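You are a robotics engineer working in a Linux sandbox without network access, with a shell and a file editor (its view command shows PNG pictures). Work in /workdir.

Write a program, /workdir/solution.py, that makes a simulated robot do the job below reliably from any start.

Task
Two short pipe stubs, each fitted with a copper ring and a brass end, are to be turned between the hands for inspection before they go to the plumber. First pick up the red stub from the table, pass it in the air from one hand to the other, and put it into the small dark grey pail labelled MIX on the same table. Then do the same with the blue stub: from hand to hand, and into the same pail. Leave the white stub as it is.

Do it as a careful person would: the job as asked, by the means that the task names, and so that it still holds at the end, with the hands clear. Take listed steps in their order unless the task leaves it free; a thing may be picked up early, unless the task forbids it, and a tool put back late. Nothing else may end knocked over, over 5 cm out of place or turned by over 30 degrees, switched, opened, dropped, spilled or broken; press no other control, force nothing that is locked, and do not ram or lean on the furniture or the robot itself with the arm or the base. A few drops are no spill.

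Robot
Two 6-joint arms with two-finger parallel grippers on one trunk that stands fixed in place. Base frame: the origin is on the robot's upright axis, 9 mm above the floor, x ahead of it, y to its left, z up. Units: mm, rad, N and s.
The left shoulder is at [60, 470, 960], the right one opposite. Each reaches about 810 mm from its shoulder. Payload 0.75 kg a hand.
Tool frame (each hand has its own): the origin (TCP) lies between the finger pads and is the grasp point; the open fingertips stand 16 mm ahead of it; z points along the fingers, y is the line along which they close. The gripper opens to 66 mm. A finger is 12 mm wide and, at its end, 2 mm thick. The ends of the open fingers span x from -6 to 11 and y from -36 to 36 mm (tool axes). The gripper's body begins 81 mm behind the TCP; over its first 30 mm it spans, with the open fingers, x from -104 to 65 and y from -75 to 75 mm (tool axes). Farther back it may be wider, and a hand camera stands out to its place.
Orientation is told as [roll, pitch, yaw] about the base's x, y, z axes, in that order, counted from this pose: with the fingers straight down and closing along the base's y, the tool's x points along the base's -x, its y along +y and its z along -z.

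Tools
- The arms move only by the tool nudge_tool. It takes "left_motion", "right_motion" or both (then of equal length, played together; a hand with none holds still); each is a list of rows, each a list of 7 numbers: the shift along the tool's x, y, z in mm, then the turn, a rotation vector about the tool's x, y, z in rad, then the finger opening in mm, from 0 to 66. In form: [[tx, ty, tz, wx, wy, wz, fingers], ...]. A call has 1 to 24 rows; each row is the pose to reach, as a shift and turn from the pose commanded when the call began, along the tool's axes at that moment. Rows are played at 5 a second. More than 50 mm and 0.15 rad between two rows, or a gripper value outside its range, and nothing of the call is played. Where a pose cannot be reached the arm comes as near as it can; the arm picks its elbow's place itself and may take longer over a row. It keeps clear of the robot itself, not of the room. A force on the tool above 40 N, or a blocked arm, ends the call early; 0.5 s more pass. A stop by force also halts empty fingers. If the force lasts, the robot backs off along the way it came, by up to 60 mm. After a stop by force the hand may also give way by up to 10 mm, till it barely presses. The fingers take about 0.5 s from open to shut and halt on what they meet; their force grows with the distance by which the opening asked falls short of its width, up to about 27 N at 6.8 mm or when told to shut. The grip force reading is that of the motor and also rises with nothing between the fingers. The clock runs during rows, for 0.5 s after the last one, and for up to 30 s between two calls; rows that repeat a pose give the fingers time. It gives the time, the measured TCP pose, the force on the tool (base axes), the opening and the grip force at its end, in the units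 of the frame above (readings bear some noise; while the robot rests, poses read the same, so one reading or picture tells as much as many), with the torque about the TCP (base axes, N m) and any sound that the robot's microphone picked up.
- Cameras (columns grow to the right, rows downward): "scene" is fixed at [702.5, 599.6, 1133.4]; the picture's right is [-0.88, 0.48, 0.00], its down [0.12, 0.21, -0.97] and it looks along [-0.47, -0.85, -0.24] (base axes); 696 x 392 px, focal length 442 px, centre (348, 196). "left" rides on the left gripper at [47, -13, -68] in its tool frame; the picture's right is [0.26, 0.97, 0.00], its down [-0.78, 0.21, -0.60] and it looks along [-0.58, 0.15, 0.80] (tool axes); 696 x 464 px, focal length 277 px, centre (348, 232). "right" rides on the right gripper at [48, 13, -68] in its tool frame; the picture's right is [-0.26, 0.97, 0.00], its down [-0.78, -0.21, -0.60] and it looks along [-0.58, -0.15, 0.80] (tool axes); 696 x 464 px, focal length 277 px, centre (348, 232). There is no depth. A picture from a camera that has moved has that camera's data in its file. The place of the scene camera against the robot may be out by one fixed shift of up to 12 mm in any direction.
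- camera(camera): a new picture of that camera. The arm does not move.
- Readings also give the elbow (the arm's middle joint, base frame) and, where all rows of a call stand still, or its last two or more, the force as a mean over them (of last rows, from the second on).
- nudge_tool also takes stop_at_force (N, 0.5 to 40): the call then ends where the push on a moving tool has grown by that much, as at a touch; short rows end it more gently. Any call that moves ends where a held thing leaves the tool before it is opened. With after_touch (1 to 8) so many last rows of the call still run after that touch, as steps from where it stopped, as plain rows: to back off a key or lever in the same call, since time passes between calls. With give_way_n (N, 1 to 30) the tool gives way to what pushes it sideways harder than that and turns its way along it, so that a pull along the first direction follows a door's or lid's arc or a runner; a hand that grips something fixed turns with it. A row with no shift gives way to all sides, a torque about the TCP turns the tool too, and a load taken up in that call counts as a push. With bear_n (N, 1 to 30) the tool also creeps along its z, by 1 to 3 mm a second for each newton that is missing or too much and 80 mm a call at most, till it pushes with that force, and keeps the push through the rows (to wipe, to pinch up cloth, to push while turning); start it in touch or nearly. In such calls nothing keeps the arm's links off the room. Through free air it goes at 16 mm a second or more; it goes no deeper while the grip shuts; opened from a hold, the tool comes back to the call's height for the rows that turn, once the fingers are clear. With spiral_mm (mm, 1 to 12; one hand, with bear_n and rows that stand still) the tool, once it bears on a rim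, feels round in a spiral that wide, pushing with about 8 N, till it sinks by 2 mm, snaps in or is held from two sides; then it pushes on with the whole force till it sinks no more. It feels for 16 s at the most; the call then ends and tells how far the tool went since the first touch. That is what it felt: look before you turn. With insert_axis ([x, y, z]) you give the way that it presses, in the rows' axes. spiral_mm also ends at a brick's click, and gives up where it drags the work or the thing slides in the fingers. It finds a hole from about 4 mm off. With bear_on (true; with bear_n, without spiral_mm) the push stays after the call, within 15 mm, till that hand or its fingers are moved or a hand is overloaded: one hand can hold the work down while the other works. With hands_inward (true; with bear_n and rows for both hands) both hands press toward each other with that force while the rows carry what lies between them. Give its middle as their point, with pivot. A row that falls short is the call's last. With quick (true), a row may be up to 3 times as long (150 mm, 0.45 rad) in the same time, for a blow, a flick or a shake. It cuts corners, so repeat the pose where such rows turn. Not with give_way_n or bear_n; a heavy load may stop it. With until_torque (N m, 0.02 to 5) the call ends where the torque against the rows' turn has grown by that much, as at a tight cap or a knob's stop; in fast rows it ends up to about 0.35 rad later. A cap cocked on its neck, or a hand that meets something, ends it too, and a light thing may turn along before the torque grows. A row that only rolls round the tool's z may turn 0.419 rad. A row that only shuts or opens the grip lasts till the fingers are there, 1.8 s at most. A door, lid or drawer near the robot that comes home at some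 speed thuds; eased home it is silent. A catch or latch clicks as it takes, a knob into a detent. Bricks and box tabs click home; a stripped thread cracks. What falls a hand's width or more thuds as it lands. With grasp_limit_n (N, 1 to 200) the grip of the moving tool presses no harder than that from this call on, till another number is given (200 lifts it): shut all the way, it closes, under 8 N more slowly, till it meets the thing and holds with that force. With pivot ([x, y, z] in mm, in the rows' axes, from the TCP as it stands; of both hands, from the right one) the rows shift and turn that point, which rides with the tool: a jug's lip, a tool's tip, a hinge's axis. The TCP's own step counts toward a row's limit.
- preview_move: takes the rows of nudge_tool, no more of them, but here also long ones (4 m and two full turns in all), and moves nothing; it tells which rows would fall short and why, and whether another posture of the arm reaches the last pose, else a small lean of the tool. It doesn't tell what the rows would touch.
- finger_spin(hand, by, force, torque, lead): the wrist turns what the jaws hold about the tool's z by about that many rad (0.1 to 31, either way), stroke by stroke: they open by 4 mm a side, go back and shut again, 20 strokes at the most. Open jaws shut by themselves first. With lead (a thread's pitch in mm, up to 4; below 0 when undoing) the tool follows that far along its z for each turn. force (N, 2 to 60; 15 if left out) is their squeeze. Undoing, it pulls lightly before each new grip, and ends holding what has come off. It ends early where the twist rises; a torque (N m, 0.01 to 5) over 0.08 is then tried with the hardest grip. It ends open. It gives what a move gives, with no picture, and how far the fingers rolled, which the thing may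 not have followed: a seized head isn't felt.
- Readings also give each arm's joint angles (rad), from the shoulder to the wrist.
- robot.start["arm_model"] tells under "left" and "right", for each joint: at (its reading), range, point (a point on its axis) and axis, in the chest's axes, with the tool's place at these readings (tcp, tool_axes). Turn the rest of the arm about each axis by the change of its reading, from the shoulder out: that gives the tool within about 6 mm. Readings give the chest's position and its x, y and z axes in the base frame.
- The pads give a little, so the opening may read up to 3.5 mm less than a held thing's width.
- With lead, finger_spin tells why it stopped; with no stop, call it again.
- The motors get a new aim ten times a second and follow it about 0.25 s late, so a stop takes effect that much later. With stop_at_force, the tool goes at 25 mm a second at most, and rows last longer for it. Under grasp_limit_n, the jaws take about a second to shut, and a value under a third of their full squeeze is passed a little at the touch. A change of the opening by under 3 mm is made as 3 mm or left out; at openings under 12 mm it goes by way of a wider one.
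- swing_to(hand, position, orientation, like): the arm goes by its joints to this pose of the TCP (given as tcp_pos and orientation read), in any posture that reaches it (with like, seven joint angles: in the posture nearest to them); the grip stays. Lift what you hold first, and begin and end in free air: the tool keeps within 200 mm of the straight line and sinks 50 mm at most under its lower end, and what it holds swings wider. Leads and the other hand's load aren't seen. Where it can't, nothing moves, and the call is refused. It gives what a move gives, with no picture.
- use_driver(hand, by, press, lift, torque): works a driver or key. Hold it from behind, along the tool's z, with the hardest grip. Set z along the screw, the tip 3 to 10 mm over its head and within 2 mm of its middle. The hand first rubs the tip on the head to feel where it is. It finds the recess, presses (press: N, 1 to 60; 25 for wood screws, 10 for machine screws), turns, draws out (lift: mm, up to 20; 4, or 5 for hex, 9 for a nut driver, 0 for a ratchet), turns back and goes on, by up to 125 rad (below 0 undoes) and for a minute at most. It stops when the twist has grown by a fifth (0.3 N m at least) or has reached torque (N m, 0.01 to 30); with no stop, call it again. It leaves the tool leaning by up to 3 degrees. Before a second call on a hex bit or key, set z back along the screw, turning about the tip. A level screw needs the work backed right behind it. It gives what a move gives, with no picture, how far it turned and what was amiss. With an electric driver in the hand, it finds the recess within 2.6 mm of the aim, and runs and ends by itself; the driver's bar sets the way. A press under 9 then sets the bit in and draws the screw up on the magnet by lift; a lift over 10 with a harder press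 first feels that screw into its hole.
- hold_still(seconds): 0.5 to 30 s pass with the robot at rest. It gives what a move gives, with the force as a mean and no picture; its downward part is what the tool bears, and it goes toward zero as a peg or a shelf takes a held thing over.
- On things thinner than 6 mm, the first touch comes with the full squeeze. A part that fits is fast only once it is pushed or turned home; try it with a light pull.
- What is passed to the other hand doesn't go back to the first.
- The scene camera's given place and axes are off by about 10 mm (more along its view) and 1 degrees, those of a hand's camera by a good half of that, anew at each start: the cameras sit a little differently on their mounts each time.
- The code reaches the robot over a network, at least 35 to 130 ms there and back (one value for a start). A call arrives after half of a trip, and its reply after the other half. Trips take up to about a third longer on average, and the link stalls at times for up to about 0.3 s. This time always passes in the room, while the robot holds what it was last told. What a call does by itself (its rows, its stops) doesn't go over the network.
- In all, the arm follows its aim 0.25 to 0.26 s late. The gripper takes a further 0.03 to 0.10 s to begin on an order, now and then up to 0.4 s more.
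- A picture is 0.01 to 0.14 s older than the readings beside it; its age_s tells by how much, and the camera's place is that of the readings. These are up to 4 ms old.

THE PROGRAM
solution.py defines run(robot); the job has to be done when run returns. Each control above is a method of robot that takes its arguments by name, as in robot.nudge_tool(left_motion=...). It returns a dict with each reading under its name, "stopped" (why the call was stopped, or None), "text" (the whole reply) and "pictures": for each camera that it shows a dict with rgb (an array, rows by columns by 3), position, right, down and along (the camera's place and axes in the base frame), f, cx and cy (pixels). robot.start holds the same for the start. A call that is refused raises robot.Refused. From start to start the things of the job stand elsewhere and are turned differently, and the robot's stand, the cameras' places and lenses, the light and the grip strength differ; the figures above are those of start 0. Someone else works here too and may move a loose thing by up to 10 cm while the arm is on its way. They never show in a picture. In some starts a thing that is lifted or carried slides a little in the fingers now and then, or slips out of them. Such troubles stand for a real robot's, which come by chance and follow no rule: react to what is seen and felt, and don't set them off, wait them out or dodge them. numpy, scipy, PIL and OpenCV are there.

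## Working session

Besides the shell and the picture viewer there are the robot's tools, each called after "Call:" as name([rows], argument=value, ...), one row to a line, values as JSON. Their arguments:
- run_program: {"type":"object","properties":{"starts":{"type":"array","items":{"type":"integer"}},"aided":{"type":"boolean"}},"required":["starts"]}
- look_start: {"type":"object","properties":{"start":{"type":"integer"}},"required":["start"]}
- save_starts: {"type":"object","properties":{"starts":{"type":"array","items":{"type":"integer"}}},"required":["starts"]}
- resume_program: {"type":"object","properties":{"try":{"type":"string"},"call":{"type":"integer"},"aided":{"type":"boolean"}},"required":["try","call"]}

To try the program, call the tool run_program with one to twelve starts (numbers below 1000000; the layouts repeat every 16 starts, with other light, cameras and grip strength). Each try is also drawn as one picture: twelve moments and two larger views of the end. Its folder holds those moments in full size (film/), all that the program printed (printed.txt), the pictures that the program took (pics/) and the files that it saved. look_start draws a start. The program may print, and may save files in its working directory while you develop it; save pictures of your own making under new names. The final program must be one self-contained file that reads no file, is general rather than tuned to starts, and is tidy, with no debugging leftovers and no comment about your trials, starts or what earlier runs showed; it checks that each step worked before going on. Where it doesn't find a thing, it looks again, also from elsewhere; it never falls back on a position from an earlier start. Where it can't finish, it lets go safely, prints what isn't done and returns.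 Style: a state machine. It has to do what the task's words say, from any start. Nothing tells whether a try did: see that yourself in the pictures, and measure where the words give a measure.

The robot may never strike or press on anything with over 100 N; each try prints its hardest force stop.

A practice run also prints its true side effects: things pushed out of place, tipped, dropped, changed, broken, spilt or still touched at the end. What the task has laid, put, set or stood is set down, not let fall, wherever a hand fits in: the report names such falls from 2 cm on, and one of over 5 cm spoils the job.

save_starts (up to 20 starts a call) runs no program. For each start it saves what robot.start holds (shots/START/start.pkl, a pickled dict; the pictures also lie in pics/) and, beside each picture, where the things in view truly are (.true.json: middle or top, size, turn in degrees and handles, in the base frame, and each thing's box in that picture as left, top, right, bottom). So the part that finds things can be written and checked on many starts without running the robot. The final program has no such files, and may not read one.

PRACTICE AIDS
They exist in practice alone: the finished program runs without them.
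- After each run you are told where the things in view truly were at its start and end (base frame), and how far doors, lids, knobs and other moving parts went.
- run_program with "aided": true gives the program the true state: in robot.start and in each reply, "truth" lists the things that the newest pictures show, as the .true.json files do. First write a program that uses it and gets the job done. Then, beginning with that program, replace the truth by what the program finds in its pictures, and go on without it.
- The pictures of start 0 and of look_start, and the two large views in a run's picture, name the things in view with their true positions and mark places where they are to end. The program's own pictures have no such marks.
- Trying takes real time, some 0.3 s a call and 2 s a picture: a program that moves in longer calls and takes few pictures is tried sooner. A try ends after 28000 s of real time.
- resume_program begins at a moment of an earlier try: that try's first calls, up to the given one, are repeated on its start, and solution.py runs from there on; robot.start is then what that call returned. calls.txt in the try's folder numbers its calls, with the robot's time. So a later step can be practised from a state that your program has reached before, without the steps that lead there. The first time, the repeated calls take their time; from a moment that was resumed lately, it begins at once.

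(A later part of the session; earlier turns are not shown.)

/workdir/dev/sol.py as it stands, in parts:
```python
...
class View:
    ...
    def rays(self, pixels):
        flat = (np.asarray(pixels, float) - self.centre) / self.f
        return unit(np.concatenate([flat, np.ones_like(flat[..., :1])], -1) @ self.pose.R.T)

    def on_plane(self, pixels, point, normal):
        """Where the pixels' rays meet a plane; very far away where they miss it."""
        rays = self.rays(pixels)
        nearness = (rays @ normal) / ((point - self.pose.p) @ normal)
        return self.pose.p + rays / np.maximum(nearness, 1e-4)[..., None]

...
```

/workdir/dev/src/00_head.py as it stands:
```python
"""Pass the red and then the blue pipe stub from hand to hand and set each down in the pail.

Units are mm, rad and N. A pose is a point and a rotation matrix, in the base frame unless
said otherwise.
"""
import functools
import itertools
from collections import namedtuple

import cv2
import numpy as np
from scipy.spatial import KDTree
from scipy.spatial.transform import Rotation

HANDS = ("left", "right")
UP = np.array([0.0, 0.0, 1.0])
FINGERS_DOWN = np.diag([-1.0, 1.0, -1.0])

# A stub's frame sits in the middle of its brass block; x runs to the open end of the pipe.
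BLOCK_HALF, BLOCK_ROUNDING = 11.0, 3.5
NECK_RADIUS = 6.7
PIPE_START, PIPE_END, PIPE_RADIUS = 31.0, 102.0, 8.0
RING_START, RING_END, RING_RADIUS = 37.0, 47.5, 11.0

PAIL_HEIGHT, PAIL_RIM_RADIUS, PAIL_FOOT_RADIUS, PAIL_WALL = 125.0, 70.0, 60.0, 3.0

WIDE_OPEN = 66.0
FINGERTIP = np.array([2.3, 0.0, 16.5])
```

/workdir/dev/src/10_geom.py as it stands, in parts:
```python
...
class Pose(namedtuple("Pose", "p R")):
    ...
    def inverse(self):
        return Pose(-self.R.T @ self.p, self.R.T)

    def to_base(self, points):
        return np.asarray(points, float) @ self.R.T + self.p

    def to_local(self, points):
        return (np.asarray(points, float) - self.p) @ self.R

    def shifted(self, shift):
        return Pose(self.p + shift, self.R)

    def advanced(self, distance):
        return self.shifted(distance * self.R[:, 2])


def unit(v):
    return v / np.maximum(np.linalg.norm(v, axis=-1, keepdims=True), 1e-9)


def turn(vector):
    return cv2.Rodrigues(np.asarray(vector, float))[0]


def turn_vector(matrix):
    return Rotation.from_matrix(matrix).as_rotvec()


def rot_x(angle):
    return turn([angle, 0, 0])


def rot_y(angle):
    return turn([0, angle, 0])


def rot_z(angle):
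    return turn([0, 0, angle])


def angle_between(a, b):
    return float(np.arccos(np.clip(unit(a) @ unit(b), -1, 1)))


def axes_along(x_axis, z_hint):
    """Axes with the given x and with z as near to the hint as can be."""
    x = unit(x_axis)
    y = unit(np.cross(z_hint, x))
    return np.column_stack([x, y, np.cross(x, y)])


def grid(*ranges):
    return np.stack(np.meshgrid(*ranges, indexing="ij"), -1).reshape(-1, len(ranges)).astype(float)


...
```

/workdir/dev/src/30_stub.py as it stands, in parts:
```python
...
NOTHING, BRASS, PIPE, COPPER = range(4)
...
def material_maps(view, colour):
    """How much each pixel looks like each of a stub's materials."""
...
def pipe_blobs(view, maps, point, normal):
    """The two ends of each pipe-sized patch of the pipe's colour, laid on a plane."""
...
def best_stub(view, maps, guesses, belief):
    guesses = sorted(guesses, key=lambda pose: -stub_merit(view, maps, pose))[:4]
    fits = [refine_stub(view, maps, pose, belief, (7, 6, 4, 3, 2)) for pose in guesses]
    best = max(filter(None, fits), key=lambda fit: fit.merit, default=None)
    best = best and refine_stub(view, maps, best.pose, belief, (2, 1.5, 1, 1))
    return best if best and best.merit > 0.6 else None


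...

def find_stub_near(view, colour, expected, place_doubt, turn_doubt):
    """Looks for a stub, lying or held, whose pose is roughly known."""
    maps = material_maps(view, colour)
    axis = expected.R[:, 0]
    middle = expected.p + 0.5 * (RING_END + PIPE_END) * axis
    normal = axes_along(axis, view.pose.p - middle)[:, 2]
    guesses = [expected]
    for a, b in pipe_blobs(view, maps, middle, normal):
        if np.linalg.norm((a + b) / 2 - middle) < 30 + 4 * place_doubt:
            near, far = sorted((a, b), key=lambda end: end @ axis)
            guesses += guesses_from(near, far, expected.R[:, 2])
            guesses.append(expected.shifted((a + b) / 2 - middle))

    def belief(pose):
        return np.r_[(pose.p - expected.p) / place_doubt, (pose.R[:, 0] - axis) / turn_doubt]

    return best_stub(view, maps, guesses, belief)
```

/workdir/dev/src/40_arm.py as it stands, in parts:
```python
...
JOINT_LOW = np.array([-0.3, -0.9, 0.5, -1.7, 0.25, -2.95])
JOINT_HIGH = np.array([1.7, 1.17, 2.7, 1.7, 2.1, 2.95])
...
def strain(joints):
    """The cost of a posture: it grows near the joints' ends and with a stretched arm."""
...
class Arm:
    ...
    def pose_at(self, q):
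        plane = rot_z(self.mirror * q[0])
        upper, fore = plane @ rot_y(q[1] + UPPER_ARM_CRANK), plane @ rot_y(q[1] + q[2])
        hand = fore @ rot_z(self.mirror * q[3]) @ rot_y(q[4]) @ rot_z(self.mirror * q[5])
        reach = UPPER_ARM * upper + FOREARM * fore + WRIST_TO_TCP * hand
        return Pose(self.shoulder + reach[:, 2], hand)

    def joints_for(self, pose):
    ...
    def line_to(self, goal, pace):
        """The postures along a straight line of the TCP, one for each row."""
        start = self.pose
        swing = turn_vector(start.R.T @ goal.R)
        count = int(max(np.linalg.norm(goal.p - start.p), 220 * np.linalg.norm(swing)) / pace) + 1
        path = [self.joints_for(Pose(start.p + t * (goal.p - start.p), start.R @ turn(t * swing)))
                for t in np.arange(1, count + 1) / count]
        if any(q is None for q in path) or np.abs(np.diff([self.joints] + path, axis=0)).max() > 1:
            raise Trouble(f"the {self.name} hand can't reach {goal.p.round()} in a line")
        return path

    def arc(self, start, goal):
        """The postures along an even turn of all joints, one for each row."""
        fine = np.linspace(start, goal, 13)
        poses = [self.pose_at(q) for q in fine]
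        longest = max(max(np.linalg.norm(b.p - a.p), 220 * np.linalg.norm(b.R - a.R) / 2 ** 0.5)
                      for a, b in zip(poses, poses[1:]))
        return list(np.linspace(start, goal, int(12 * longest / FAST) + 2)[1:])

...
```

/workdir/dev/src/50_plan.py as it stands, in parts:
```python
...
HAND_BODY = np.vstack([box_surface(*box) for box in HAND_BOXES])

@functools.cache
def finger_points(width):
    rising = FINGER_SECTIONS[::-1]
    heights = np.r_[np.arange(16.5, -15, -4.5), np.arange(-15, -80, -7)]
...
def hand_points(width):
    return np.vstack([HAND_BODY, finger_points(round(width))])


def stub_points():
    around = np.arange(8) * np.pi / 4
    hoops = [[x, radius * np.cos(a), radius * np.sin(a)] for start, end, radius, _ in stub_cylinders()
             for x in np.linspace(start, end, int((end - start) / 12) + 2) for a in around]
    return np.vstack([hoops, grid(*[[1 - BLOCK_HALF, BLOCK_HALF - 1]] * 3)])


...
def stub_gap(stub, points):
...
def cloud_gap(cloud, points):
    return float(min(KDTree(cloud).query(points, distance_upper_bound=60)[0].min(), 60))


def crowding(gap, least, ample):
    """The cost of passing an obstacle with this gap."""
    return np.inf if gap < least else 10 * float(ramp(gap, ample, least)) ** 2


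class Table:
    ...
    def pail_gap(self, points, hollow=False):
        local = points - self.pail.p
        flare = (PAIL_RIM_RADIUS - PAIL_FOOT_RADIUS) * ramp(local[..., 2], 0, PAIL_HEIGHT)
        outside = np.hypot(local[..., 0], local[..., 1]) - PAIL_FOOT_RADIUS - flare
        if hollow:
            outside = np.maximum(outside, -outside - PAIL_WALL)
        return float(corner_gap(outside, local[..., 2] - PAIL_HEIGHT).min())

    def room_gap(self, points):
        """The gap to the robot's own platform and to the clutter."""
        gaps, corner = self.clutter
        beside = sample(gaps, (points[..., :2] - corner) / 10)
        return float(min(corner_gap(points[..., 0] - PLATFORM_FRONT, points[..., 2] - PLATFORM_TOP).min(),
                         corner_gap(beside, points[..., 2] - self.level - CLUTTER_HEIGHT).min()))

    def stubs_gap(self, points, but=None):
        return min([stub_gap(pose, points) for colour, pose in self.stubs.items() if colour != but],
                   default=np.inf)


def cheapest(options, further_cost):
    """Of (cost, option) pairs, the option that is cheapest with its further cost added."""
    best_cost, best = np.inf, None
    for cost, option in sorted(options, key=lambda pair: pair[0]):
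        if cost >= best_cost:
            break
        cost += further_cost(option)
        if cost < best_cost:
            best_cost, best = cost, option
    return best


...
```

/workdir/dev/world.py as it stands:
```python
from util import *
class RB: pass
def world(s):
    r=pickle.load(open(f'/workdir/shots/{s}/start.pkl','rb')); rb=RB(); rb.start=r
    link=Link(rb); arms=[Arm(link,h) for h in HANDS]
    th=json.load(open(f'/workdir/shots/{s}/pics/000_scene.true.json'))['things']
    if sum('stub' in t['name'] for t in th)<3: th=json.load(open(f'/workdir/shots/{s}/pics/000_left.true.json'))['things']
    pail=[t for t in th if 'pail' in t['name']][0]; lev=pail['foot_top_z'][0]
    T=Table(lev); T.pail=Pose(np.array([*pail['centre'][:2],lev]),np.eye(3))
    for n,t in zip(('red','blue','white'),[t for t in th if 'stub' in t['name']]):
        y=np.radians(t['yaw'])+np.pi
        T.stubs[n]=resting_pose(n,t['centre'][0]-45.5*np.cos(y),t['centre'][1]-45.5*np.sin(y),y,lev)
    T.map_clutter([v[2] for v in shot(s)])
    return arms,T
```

```bash
cd /workdir/dev; python3 - <<'E'
import re
p='src/50_plan.py'; s=open(p).read()
s=s[:s.index('def cheapest(')]
s=s.replace('''def stub_points():
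    around''','''@functools.cache
def stub_points():
    around''')
open(p,'w').write(s)
p='src/30_stub.py'; s=open(p).read()
s=s[:s.index('def find_stub_near(')]+'''def find_held_stub(view, colour, tool, held, tool_doubt):
    """Looks for a stub that was last known at held in the tool's frame and may have slid since."""
    maps = material_maps(view, colour)
    coloured = np.array([(RING_END + PIPE_END) / 2, 0, 0])
    sights = [unit((a + b) / 2 - view.pose.p) for a, b in
              pipe_blobs(view, maps, (tool @ held).to_base(coloured), view.pose.R[:, 2])]
    guesses = []
    for angle in np.radians(np.arange(-96, 97, 8)):
        swung = tool @ Pose(PAD - rot_y(angle) @ PAD, rot_y(angle)) @ held
        guesses += [swung.shifted(slide * swung.R[:, 0]) for slide in (0, -10, 10)]
        offset = swung.to_base(coloured) - view.pose.p
        shifts = [(offset @ sight) * sight - offset for sight in sights]
        guesses += [swung.shifted(s) for s in shifts if np.linalg.norm(s) < 6 + 3 * tool_doubt]

    def belief(pose):
        now = tool.inverse() @ pose
        pinched = now.to_base(now.to_local(PAD) * [1, 0, 0])
        return np.r_[(pinched - PAD) / np.hypot([5, 1, 5], tool_doubt),
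                     (now.to_local(PAD) - held.to_local(PAD))[0] / 20,
                     (now.R[:, 0] - held.R[:, 0]) / [0.5, 0.05, 0.5]]

    return best_stub(view, maps, guesses, belief)


'''
open(p,'w').write(s)
p='src/00_head.py'; s=open(p).read()
s=s.replace('import functools','import enum\nimport functools').replace('''FINGERTIP = np.array([2.3, 0.0, 16.5])
''','''FINGERTIP = np.array([2.3, 0.0, 16.5])
PAD = np.array([2.3, 0.0, 11.0])
''')
open(p,'w').write(s)
p='src/35_pail.py'; s=open(p).read()
s+='''def find_stub_in_pail(view, colour, pail, foot):
    """A rough pose of the stub, if its colour shows in the pail's mouth; foot is its lower end."""
    rows, columns = np.nonzero((material_maps(view, colour)[..., PIPE] > 0.5) & (view.free > 0))
    pixels = np.column_stack([columns, rows])
    mouth = pail.to_base(PAIL_HEIGHT * UP)
    spots = view.on_plane(pixels, mouth, UP)
    inside = np.linalg.norm(spots - mouth, axis=1) < PAIL_RIM_RADIUS - 2 * PAIL_WALL
    if inside.sum() * (np.linalg.norm(mouth - view.pose.p) / view.f) ** 2 < 25:
        return None
    sight, offset = view.rays(np.median(pixels[inside], axis=0)), foot - view.pose.p
    reach = BLOCK_HALF + (RING_END + PIPE_END) / 2
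    short = np.sqrt(max(reach ** 2 - offset @ offset + (offset @ sight) ** 2, 0))
    axes = axes_along((offset @ sight - short) * sight - offset, view.pose.R[:, 0])
    return Pose(foot + BLOCK_HALF * axes[:, 0], axes)


'''
open(p,'w').write(s)
E
cat > src/55_choose.py <<'E'
# ---------------------------------------------------------------- choosing poses

Choice = namedtuple("Choice", "cost plan")
# A grip is the tool's pose in the stub's frame, and the opening with which the fingers get there.
Grip = namedtuple("Grip", "tool opening")
Placing = namedtuple("Placing", "above down")
TIP_GAP = 3.0
HOVER, STAND_OFF = 90.0, 70.0
TAKING_OPENING, PLACING_OPENING = 44.0, 32.0
PAIL_FLOOR = 4.0


def cheapest(options, complete=lambda plan: (0, plan)):
    """The best of (cost, plan) pairs; complete(plan) gives a further cost and the full plan."""
    best = Choice(np.inf, None)
    for cost, plan in sorted(options, key=lambda option: option[0]):
        if cost >= best.cost:
            break
        further, full = complete(plan)
        if cost + further < best.cost:
            best = Choice(cost + further, full)
    return best


def degrees(first, last, step):
    return np.radians(np.arange(first, last + 1, step))


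def effort(arm, pose, start):
    """The strain of reaching a pose, and a little for the way there from the start posture."""
    joints = arm.joints_for(pose)
    return np.inf if joints is None else strain(joints) + 0.15 * ((joints - start) ** 2).sum()


def grip_pose(along, depth, roll, pitch, flipped=False):
    """The tool closing across the stub's axis at along, its fingertips depth beyond that point.

    Pitch 0 is square to the axis; at a quarter turn the hand lies beyond the pipe's open end.
    """
    axes = rot_x(roll) @ rot_y(pitch) @ FINGERS_DOWN @ rot_z(np.pi * flipped)
    return Pose(np.array([along, 0, 0]) - axes @ (FINGERTIP - depth * UP), axes)


def end_grip(roll):
    """The second hand's grip, on the open end and nearly along the pipe, to reach into the pail."""
    return grip_pose(PIPE_END - 20, 4.0, roll, np.radians(68))


def facing(arm, target, tilt, bank, spin, spot):
    """A pose, tilted outward from the shoulder, that has the target at spot in its frame."""
    outward = unit((target - arm.shoulder) * [1, 1, 0])
    axes = axes_along(outward, UP) @ rot_y(-tilt) @ rot_x(bank) @ rot_z(spin) @ FINGERS_DOWN
    return Pose(target - axes @ spot, axes)


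def plan_lookout(arm, target):
    """A pose from which the hand's camera looks down at a point of the table, as steeply as can be."""
    options = []
    for tilt, spin, ahead in itertools.product(degrees(0, 36, 12), degrees(-150, 150, 30), (10, 60)):
        pose = facing(arm, target, tilt, 0, spin, np.array([-ahead, 0, 270]))
        slant = angle_between(pose.to_base(arm.mount.p) - target, UP)
        if pose.p[2] > target[2] + PAIL_HEIGHT + 50:
            options.append((effort(arm, pose, arm.joints) + 12 * slant ** 2, pose))
    return cheapest(options).plan


def plan_pick(arm, table, colour, ways):
    """The best grip on a lying stub. Ways are (cost, along, pitch, flipped) to choose from."""
    stub = table.stubs[colour]
    options = []
    for (cost, along, pitch, flipped), opening in itertools.product(ways, (46, 40, 34)):
        for roll in degrees(-8, 8, 8) if along < BLOCK_HALF else degrees(-24, 24, 8):
            tool = stub @ grip_pose(along, 0, roll, pitch, flipped)
            lowest = tool.to_base(finger_points(opening))[:, 2].min()
            depth = min((lowest - table.level - TIP_GAP) / -tool.R[2, 2], 9.0)
            reach = max(strain(arm.joints_for(tool.advanced(d))) for d in (depth, -HOVER))
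            options.append((cost + reach + 10 * roll ** 2 + ((46 - opening) / 9) ** 2
                            + 0.5 * crowding(depth, 0.5, 6),
                            Grip(grip_pose(along, depth, roll, pitch, flipped), opening)))

    def complete(grip):
        tools = [(stub @ grip.tool).advanced(-back) for back in (0, 30, 60, HOVER)]
        points = np.vstack([tool.to_base(hand_points(grip.opening)) for tool in tools])
        return (crowding(table.pail_gap(points), 4, 20) + crowding(table.room_gap(points), 6, 25)
                + crowding(tools[0].to_base(HAND_BODY)[:, 2].min() - table.level, 8, 25)
                + crowding(table.stubs_gap(points, but=colour), -4, 6)), grip

    return cheapest(options, complete).plan


def ways_to_pass_on():
    """Grips on the brass block or the ring; they leave the open end to the other hand."""
    return [(cost + 3 * pitch ** 2 + 2.5 * flipped, along, pitch, flipped)
            for cost, along in ((0.0, 0.0), (1.5, (RING_START + RING_END) / 2))
            for pitch in degrees(-45, 45, 15) for flipped in (False, True)]


def ways_to_place(arm, table, side):
    """Grips near either end, with what it would cost to put the stub into the pail that way."""
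    ways = []
    for (along, beyond), pitch, flipped in itertools.product(
            ((PIPE_END - 14, 1), (0.0, -1)), degrees(0, 45, 15), (False, True)):
        held = grip_pose(along, 5.0, 0, beyond * pitch, flipped).inverse()
        ways.append((plan_placing(arm, table, held, side).cost, along, beyond * pitch, flipped))
    return ways


def plan_handover(giver, taker, table, held):
    """The giver's pose and the taker's grip for passing a stub, low over a free part of the table."""
    rolls = degrees(0, 330, 30)
    giving = [Pose(np.zeros(3), rot_x(roll)) @ held.inverse() for roll in rolls]
    taking = [end_grip(roll) for roll in rolls]
    hand = hand_points(TAKING_OPENING)
    swept = np.vstack([hand, hand - STAND_OFF * UP])
    meeting = [crowding(cloud_gap(giving[0].to_base(swept), grip.to_base(swept)), 12, 45)
               for grip in taking]
    upright = np.array([0.9, 0.5, 1.3, 0.0, 0.9, 0.0])

    def cost_of(arm, pose, start):
        cost = effort(arm, pose, start)
        if cost > 8:
            return np.inf
        points = pose.to_base(swept)
        return (cost + strain(arm.joints_for(pose.advanced(-STAND_OFF)))
                + crowding(min(table.pail_gap(points), table.room_gap(points),
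                               points[:, 2].min() - table.level - 2 * BLOCK_HALF), 12, 35))

    def complete(middle):
        options = []
        for lean, heading in itertools.product(degrees(15, 60, 15), rolls):
            axes = rot_z(heading) @ rot_y(lean - np.pi / 2)
            stub = Pose(middle - RING_END * axes[:, 0], axes)
            gives = [cost_of(giver, stub @ tool, giver.joints) for tool in giving]
            if min(gives) < np.inf:
                takes = [cost_of(taker, stub @ tool, upright) for tool in taking]
                options += [(2 * lean ** 2 + gives[i] + takes[j] + meeting[j - i], (stub, i, j))
                            for i, j in itertools.product(range(len(rolls)), repeat=2)]
        cost, best = cheapest(options)
        return cost, best and (best[0] @ giving[best[1]], taking[best[2] - best[1]])

    spots = []
    for shift in grid(range(-60, 41, 25), range(-20, 141, 40), (110, 150, 200)):
        ground = np.r_[WORK_AREA + shift[:2], table.level + BLOCK_HALF][None]
        white = stub_gap(table.stubs["white"], ground) if "white" in table.stubs else np.inf
        spots.append((shift[2] / 40 + (np.hypot(*shift[:2]) / 90) ** 2
                      + 0.4 * crowding(white, -20, 110) + crowding(table.pail_gap(ground), 35, 75),
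                      np.r_[ground[0, :2], table.level + shift[2]]))
    return cheapest(spots, complete).plan


def free_end(held):
    """In the tool's frame: the stub's end that is far from the fingers, and its axis from there."""
    if held.to_local(PAD)[0] > RING_END:
        return held.to_base([-BLOCK_HALF, 0, 0]), held.R[:, 0]
    return held.to_base([PIPE_END, 0, 0]), -held.R[:, 0]


def plan_placing(arm, table, held, side):
    """Poses above the pail and down in it that stand a held stub on its floor, to one side."""
    frame = axes_along((arm.shoulder - table.pail.p) * [1, 1, 0], UP)
    end, axis = free_end(held)
    stub, hand = held.to_base(stub_points()), hand_points(PLACING_OPENING)
    both = np.vstack([stub, hand])
    standing = axes_along(UP, np.array([1.0, 0, 0])) @ axes_along(axis, np.array([0, 1.0, 0])).T
    feet = [foot for foot in grid(range(-32, 33, 8), range(-36, 37, 12), [0]) if np.hypot(*foot[:2]) < 39]

    def entry(down, above):
        points = np.vstack([between(above, down, t).to_base(both) for t in (0.2, 0.4, 0.6, 0.8)])
        return (crowding(table.pail_gap(points, hollow=True), 2, 15)
                + 0.3 * crowding(table.stubs_gap(points), -20, 8)), Placing(above, down)

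    def with_entry(down):
        cost = strain(arm.joints_for(down))
        if cost < np.inf:
            cost += (crowding(table.pail_gap(down.to_base(hand), hollow=True), 2, 20)
                     + crowding(table.pail_gap(down.to_base(stub), hollow=True), 2, 15))
        return cost, down

    def with_above(down):
        options = []
        for lean, inward in itertools.product(degrees(0, 16, 8), (0, 20, 40)):
            axes = turn(lean * frame[:, 1]) @ down.R
            foot = np.r_[down.to_base(end)[:2], table.pail.p[2] + PAIL_HEIGHT + 35]
            above = Pose(foot + inward * frame[:, 0] - axes @ end, axes)
            options.append((strain(arm.joints_for(above)) + lean + inward / 200, above))
        return cheapest(options, functools.partial(entry, down))

    def with_foot(tool):
        options = []
        for foot in feet:
            cost, down = with_entry(tool.shifted(frame @ foot))
            options.append((cost + (foot[0] / 40) ** 2 + ((foot[1] - 20 * side) / 18) ** 2, down))
        return cheapest(options, with_above)

    options = []
    for lean, bank, spin in itertools.product(degrees(-40, 32, 8), degrees(-36, 36, 12),
                                              degrees(0, 330, 30)):
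        axes = frame @ turn([-bank, lean, 0]) @ rot_z(spin) @ standing
        if axes[2, 2] > -0.4:
            continue
        lowest = np.r_[(axes @ end)[:2], (stub @ axes[2]).min()]
        tool = Pose(table.pail.p + PAIL_FLOOR * UP - lowest, axes)
        if arm.joints_for(tool.shifted(10 * frame[:, 0])) is not None:
            cost = 4 * lean ** 2 + 12 * (bank - 0.15 * side) ** 2
            options += [(cost + 0.6 * fall, tool.shifted(fall * UP)) for fall in (0, 12, 30)]
    return cheapest(options, with_foot)


def plan_route(arm, table, goal, load, other):
    """Postures by which the arm, with load as points in its tool frame, gets clear to the goal."""
    start, end = arm.joints, arm.joints_for(goal)
    if end is None:
        return None
    other_hand = other.pose.to_base(hand_points(other.width))

    def raised(joints, height):
        lift = np.array([0, -1.3, 0.6, 0, 0.7, 0]) / 560
        return [np.clip(joints + height * lift, JOINT_LOW, JOINT_HIGH)] if height else []

    def gap_at(joints):
        points = arm.pose_at(joints).to_base(load)
        return min(table.pail_gap(points), table.room_gap(points), cloud_gap(other_hand, points),
                   points[:, 2].min() - table.level - 2 * BLOCK_HALF)

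    at_ends = min(gap_at(start), gap_at(end))

    def complete(route):
        corners = [start, *route]
        gap = min(gap_at(q) for a, b in zip(corners, corners[1:]) for q in arm.arc(a, b))
        return crowding(gap, min(8, at_ends - 6), min(35, at_ends)), route

    return cheapest([((up + down) / 80, raised(start, up) + raised(end, down) + [end])
                     for up, down in itertools.product((0, 50, 100, 170), repeat=2)], complete).plan


E
python3 - <<'E'
p='/workdir/dev/src/10_geom.py'; s=open(p).read()
s=s.replace('''def grid(*ranges):''','''def between(start, goal, share):
    swing = turn_vector(start.R.T @ goal.R)
    return Pose(start.p + share * (goal.p - start.p), start.R @ turn(share * swing))


def grid(*ranges):''')
open(p,'w').write(s)
p='/workdir/dev/src/00_head.py'; s=open(p).read()
s=s.replace('''WIDE_OPEN =''','''# The middle of the ground that both hands reach, and a first guess at a work table's height.
WORK_AREA, USUAL_LEVEL = np.array([390.0, 0.0]), 760.0

WIDE_OPEN =''')
open(p,'w').write(s)
p='/workdir/dev/src/40_arm.py'; s=open(p).read()
s=s.replace('''        path = [self.joints_for(Pose(start.p + t * (goal.p - start.p), start.R @ turn(t * swing)))
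                for t in np.arange(1, count + 1) / count]
''','''        path = [self.joints_for(between(start, goal, t)) for t in np.arange(1, count + 1) / count]
''')
open(p,'w').write(s)
E
bash build.sh; cat > t9.py <<'E'
from world import *
np.set_printoptions(precision=2)
for s in range(16):
    (L,R),T=world(s); print(s)
    for c,side in (('red',1),('blue',-1)):
        g=plan_pick(L,T,c,ways_to_pass_on()); st=T.stubs.pop(c)
        L.link.readings=dict(L.link.readings); L.link.readings['left_joint angles']=np.insert(L.joints_for((st@g.tool).advanced(-50)),2,0)
        held=g.tool.inverse(); t=time.time(); a,b=plan_handover(L,R,T,held); t=time.time()-t
        print('  H',(a@held).to_base([47.5,0,0])-[0,0,T.level],(a@held).R[:,0],L.joints_for(a),R.joints_for(a@held@b),'%.1fs'%t)
        held=b.inverse(); t=time.time(); cost,p=plan_placing(R,T,held,side); t=time.time()-t
        fr=axes_along((R.shoulder - T.pail.p) * [1, 1, 0], UP); st=p.down@held
        print('  P %.1f'%cost,(st.to_base([-11,0,0])-T.pail.p)@fr,st.R[:,0]@fr,'gaps %.0f %.0f %.0f'%(T.pail_gap(p.down.to_base(hand_points(32)),True),T.pail_gap(st.to_base(stub_points()),True),T.stubs_gap(st.to_base(stub_points()))),R.joints_for(p.down),R.joints_for(p.above)[2].round(2),'%.1fs'%t)
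        T.stubs[c]=st
E
python3 t9.py
```

```text
0
  H [355.  20. 150.] [ 0.61 -0.35  0.71] [ 1.35  0.63  1.54 -1.03  1.17  1.58] [ 0.71  0.69  1.17  0.9   1.24 -0.47] 2.9s
  P 0.8 [-16.  12.   3.] [-0.  0.  1.] gaps 20 23 98 [ 0.81  0.77  1.11 -0.25  0.95  0.69] 1.08 0.4s
  H [330. -20. 150.] [ 0.43 -0.25  0.87] [ 1.28  0.48  1.78 -1.14  0.56  1.66] [ 0.69  0.67  1.2   0.87  1.46 -1.54] 4.2s
  P 0.8 [ -8. -24.   3.] [-0. -0.  1.] gaps 20 19 15 [ 0.68  0.86  0.94  0.37  1.2  -1.24] 1.06 0.7s
1
  H [330. -20. 150.] [ 0.43 -0.25  0.87] [ 1.32  0.51  1.68 -1.04  0.76  1.61] [ 0.69  0.66  1.19  0.87  1.48 -1.53] 3.8s
  P 1.8 [-16.  12.   3.] [0. 0. 1.] gaps 20 23 125 [ 0.82  0.9   0.83 -0.23  1.1   0.64] 1.15 0.7s
  H [405.  60. 150.] [ 0.25 -0.43  0.87] [ 0.5   0.82  1.28  1.05  1.49 -1.62] [0.86 0.61 1.16 0.43 0.85 0.24] 3.9s
  P 2.1 [-16. -12.   3.] [-0. -0.  1.] gaps 20 24 -1 [ 0.73  0.9   0.83  0.23  1.1  -0.64] 1.15 0.9s
2
  H [330. -20. 150.] [ 0.43 -0.25  0.87] [ 1.28  0.46  1.77 -1.1   0.57  1.62] [ 0.69  0.66  1.19  0.87  1.48 -1.52] 4.3s
  P 0.8 [-16.  12.   3.] [-0.  0.  1.] gaps 20 23 102 [ 0.79  0.77  1.07 -0.25  0.99  0.68] 1.02 0.4s
  H [330. -20. 150.] [ 0.43 -0.25  0.87] [ 1.28  0.46  1.77 -1.1   0.57  1.62] [ 0.69  0.66  1.19  0.87  1.48 -1.52] 4.1s
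  P 1.0 [-16. -12.   3.] [0. 0. 1.] gaps 20 24 -1 [ 0.69  0.77  1.07  0.25  0.99 -0.68] 1.02 0.9s
3
  H [380.  20. 110.] [-0.   -0.71  0.71] [ 0.6   0.8   1.31  0.95  1.31 -1.59] [0.92 0.47 1.48 0.16 0.72 1.95] 2.6s
  P 0.8 [-16.  12.   3.] [ 0. -0.  1.] gaps 20 23 105 [ 0.76  0.75  1.08 -0.24  0.99  0.68] 1.02 0.4s
  H [330. -20. 150.] [ 0.43 -0.25  0.87] [ 1.28  0.45  1.77 -1.09  0.58  1.59] [ 0.69  0.65  1.18  0.87  1.49 -1.51] 4.4s
  P 1.0 [-16. -12.   3.] [0. 0. 1.] gaps 20 24 -1 [ 0.66  0.75  1.08  0.24  0.99 -0.68] 1.02 0.9s
4
  H [405.  60. 110.] [-0.   -0.71  0.71] [ 0.51  0.72  1.47  0.95  1.18 -1.71] [0.93 0.64 1.22 0.14 0.81 1.98] 1.8s
  P 3.9 [-8.  0.  3.] [ 0. -0.  1.] gaps 16 35 154 [ 0.79  0.94  0.77 -0.    1.05  0.  ] 1.13 0.7s
  H [405.  60. 110.] [-0.   -0.71  0.71] [0.5  0.82 1.32 0.92 1.36 1.47] [0.93 0.64 1.22 0.14 0.81 1.98] 1.5s
  P 4.6 [-8.  0.  3.] [ 0. -0.  1.] gaps 16 35 -3 [ 0.79  0.94  0.77 -0.    1.05  0.  ] 1.13 0.9s
5
  H [405.  60. 110.] [-0.   -0.71  0.71] [ 0.51  0.81  1.31  0.92  1.37 -1.65] [0.93 0.64 1.22 0.14 0.82 1.98] 2.4s
  P 0.5 [-8. 24.  3.] [-0.  0.  1.] gaps 20 18 111 [ 0.86  0.73  1.14 -0.38  1.13  1.27] 1.08 0.4s
  H [405.  60. 110.] [-0.   -0.71  0.71] [ 0.51  0.81  1.31  0.92  1.37 -1.65] [0.93 0.64 1.22 0.14 0.82 1.98] 1.5s
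  P 0.5 [ -8. -24.   3.] [-0. -0.  1.] gaps 20 19 24 [ 0.7   0.73  1.14  0.38  1.13 -1.27] 1.08 0.6s
6
  H [380.  20. 150.] [ 0.61 -0.35  0.71] [ 1.3   0.64  1.51 -1.04  1.15  1.52] [ 0.68  0.76  1.02  0.88  1.32 -0.42] 2.5s
  P 0.5 [-8. 24.  3.] [-0.  0.  1.] gaps 20 18 136 [ 0.83  0.64  1.31 -0.4   1.05  1.31] 1.1 0.4s
  H [330.  60. 110.] [-0.71  0.    0.71] [0.62 0.87 1.21 0.87 1.45 0.54] [ 1.29  0.55  1.44 -0.66  0.74 -0.53] 1.7s
  P 0.5 [ -8. -24.   3.] [-0. -0.  1.] gaps 20 19 21 [ 0.66  0.64  1.31  0.4   1.05 -1.31] 1.1 0.7s
7
  H [355.  60. 110.] [-0.   -0.87  0.5 ] [ 0.54  0.63  1.6   0.99  1.27 -1.61] [0.89 0.52 1.49 0.65 0.69 2.05] 2.1s
  P 14.1 [-32.    0.    6.8] [0.28 0.   0.96] gaps 3 13 171 [0.8  1.   0.7  0.   0.78 0.  ] 1.09 0.9s
  H [355.  60. 110.] [-0.   -0.71  0.71] [ 0.56  0.67  1.55  0.96  1.27 -1.71] [1.02 0.53 1.37 0.1  0.76 2.09] 2.1s
  P 14.7 [-32.    0.    6.8] [0.28 0.   0.96] gaps 3 13 -3 [0.8  1.   0.7  0.   0.78 0.  ] 1.09 0.9s
8
  H [330. -20. 110.] [ 0.25 -0.43  0.87] [ 1.3   0.57  1.67 -1.23  0.72  1.51] [ 0.68  0.67  1.34  0.9   1.35 -2.3 ] 2.3s
  P 4.5 [-24.    0.    4.4] [0.14 0.   0.99] gaps 12 22 144 [0.93 0.89 0.91 0.   0.81 0.  ] 1.08 0.7s
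  H [355. -20. 150.] [ 0.61 -0.35  0.71] [ 1.36  0.75  1.32 -0.99  1.24  1.49] [ 0.65  0.6   1.33  0.91  1.25 -0.57] 0.9s
  P 5.0 [-24.     0.     4.91] [0.14 0.   0.99] gaps 12 20 -3 [ 0.93  0.89  0.91 -0.    0.82  0.  ] 1.08 0.8s
9
  H [330.  20. 150.] [-0.26  0.    0.97] [0.72 0.48 1.67 1.14 0.98 0.95] [ 1.18  0.39  1.47 -0.38  0.82  0.29] 4.2s
  P 2.6 [-8.  0.  3.] [-0.  0.  1.] gaps 16 37 143 [ 0.85  0.84  0.93 -0.    0.99  0.  ] 1.04 0.7s
  H [330.  20. 150.] [ 0.61 -0.35  0.71] [ 1.4   0.6   1.56 -1.    1.22  1.59] [ 0.74  0.61  1.28  0.91  1.21 -0.47] 1.4s
  P 3.3 [-8.  0.  3.] [-0.  0.  1.] gaps 16 35 -3 [ 0.85  0.84  0.93 -0.    0.99  0.  ] 1.22 1.0s
10
  H [355.  60. 110.] [-0.   -0.87  0.5 ] [ 0.54  0.63  1.6   0.99  1.27 -1.61] [0.89 0.52 1.5  0.65 0.69 2.05] 1.4s
  P 4.3 [-24.    -0.     4.91] [ 0.14 -0.    0.99] gaps 12 20 173 [ 0.83  0.85  0.94 -0.    0.83  0.  ] 1.07 0.7s
  H [330.  60. 150.] [ 0.61 -0.35  0.71] [ 1.38  0.48  1.75 -1.03  1.17  1.65] [ 0.8   0.71  1.08  0.88  1.23 -0.35] 2.1s
  P 4.9 [-24.    -0.     4.91] [ 0.14 -0.    0.99] gaps 12 20 -3 [ 0.83  0.85  0.94 -0.    0.83  0.  ] 1.07 0.8s
11
  H [330.  20. 110.] [-0.   -0.71  0.71] [ 0.66  0.69  1.54  1.01  1.2  -1.67] [1.02 0.39 1.63 0.11 0.64 2.07] 1.9s
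  P 2.8 [-8.  0.  3.] [-0.  0.  1.] gaps 16 35 149 [ 0.78  0.86  0.9  -0.    1.    0.  ] 1.02 0.7s
  H [355. -20. 150.] [ 0.25 -0.43  0.87] [ 1.37  0.81  1.3  -1.15  1.32  1.54] [ 0.65  0.67  1.16  0.87  1.49 -2.18] 3.6s
  P 3.5 [-8.  0.  3.] [-0.  0.  1.] gaps 16 35 -3 [ 0.78  0.86  0.9  -0.    1.    0.  ] 1.2 1.0s
12
  H [330.  20. 150.] [ 0.25 -0.43  0.87] [ 1.28  0.39  1.83 -1.21  0.7   1.47] [ 0.74  0.71  1.13  0.89  1.42 -2.13] 2.9s
  P 2.5 [-8. -0.  3.] [ 0. -0.  1.] gaps 16 37 139 [ 0.88  0.85  0.95 -0.    0.96  0.  ] 1.08 0.7s
  H [330.  60. 150.] [ 0.43 -0.75  0.5 ] [ 0.64  0.39  1.87  1.01  1.02 -1.22] [0.85 0.55 1.4  0.78 0.89 1.06] 1.2s
  P 3.2 [-16.  -0.   3.] [ 0. -0.  1.] gaps 20 27 -6 [ 0.88  0.89  0.87 -0.    0.99  0.  ] 1.02 1.0s
13
  H [405.  20. 150.] [ 0.25 -0.43  0.87] [ 0.57  0.88  1.14  1.07  1.48 -1.52] [0.81 0.5  1.33 0.48 0.82 0.14] 4.6s
  P 0.5 [-8. 24.  3.] [-0.  0.  1.] gaps 20 18 134 [ 0.75  0.71  1.16 -0.38  1.13  1.27] 1.08 0.4s
  H [355.  20. 150.] [ 0.61 -0.35  0.71] [ 1.35  0.6   1.54 -1.02  1.19  1.54] [ 0.71  0.68  1.15  0.89  1.27 -0.44] 3.0s
  P 0.5 [ -8. -24.   3.] [-0. -0.  1.] gaps 20 19 24 [ 0.58  0.71  1.16  0.38  1.13 -1.27] 1.08 0.6s
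14
  H [405.  20. 110.] [-0.   -0.71  0.71] [ 0.57  0.89  1.17  0.93  1.36 -1.56] [0.88 0.53 1.41 0.19 0.74 1.9 ] 1.8s
  P 0.8 [-16.  12.   3.] [-0.  0.  1.] gaps 20 23 129 [ 0.69  0.78  1.06 -0.25  0.99  0.68] 1.02 0.4s
  H [330. -20. 150.] [ 0.43 -0.25  0.87] [ 1.28  0.47  1.77 -1.12  0.57  1.63] [ 0.69  0.66  1.2   0.87  1.47 -1.53] 4.5s
  P 1.0 [-16. -12.   3.] [0. 0. 1.] gaps 20 24 -1 [ 0.59  0.78  1.06  0.25  0.99 -0.68] 1.02 0.9s
15
  H [330. -20. 150.] [ 0.43 -0.25  0.87] [ 1.28  0.48  1.78 -1.14  0.56  1.66] [ 0.69  0.67  1.2   0.87  1.46 -1.54] 3.0s
  P 4.0 [-24.     0.     4.91] [ 0.14 -0.    0.99] gaps 12 20 106 [ 0.84  0.85  0.99 -0.    0.78  0.  ] 1.0 0.7s
  H [330. -20. 110.] [ 0.75 -0.43  0.5 ] [ 1.23  0.51  1.68 -0.59  0.63  1.14] [ 0.65  0.67  1.41  0.97  1.24 -0.11] 2.1s
  P 4.7 [-24.     0.     4.91] [ 0.14 -0.    0.99] gaps 12 20 -3 [ 0.84  0.85  0.99 -0.    0.78  0.  ] 1.15 0.9s
```

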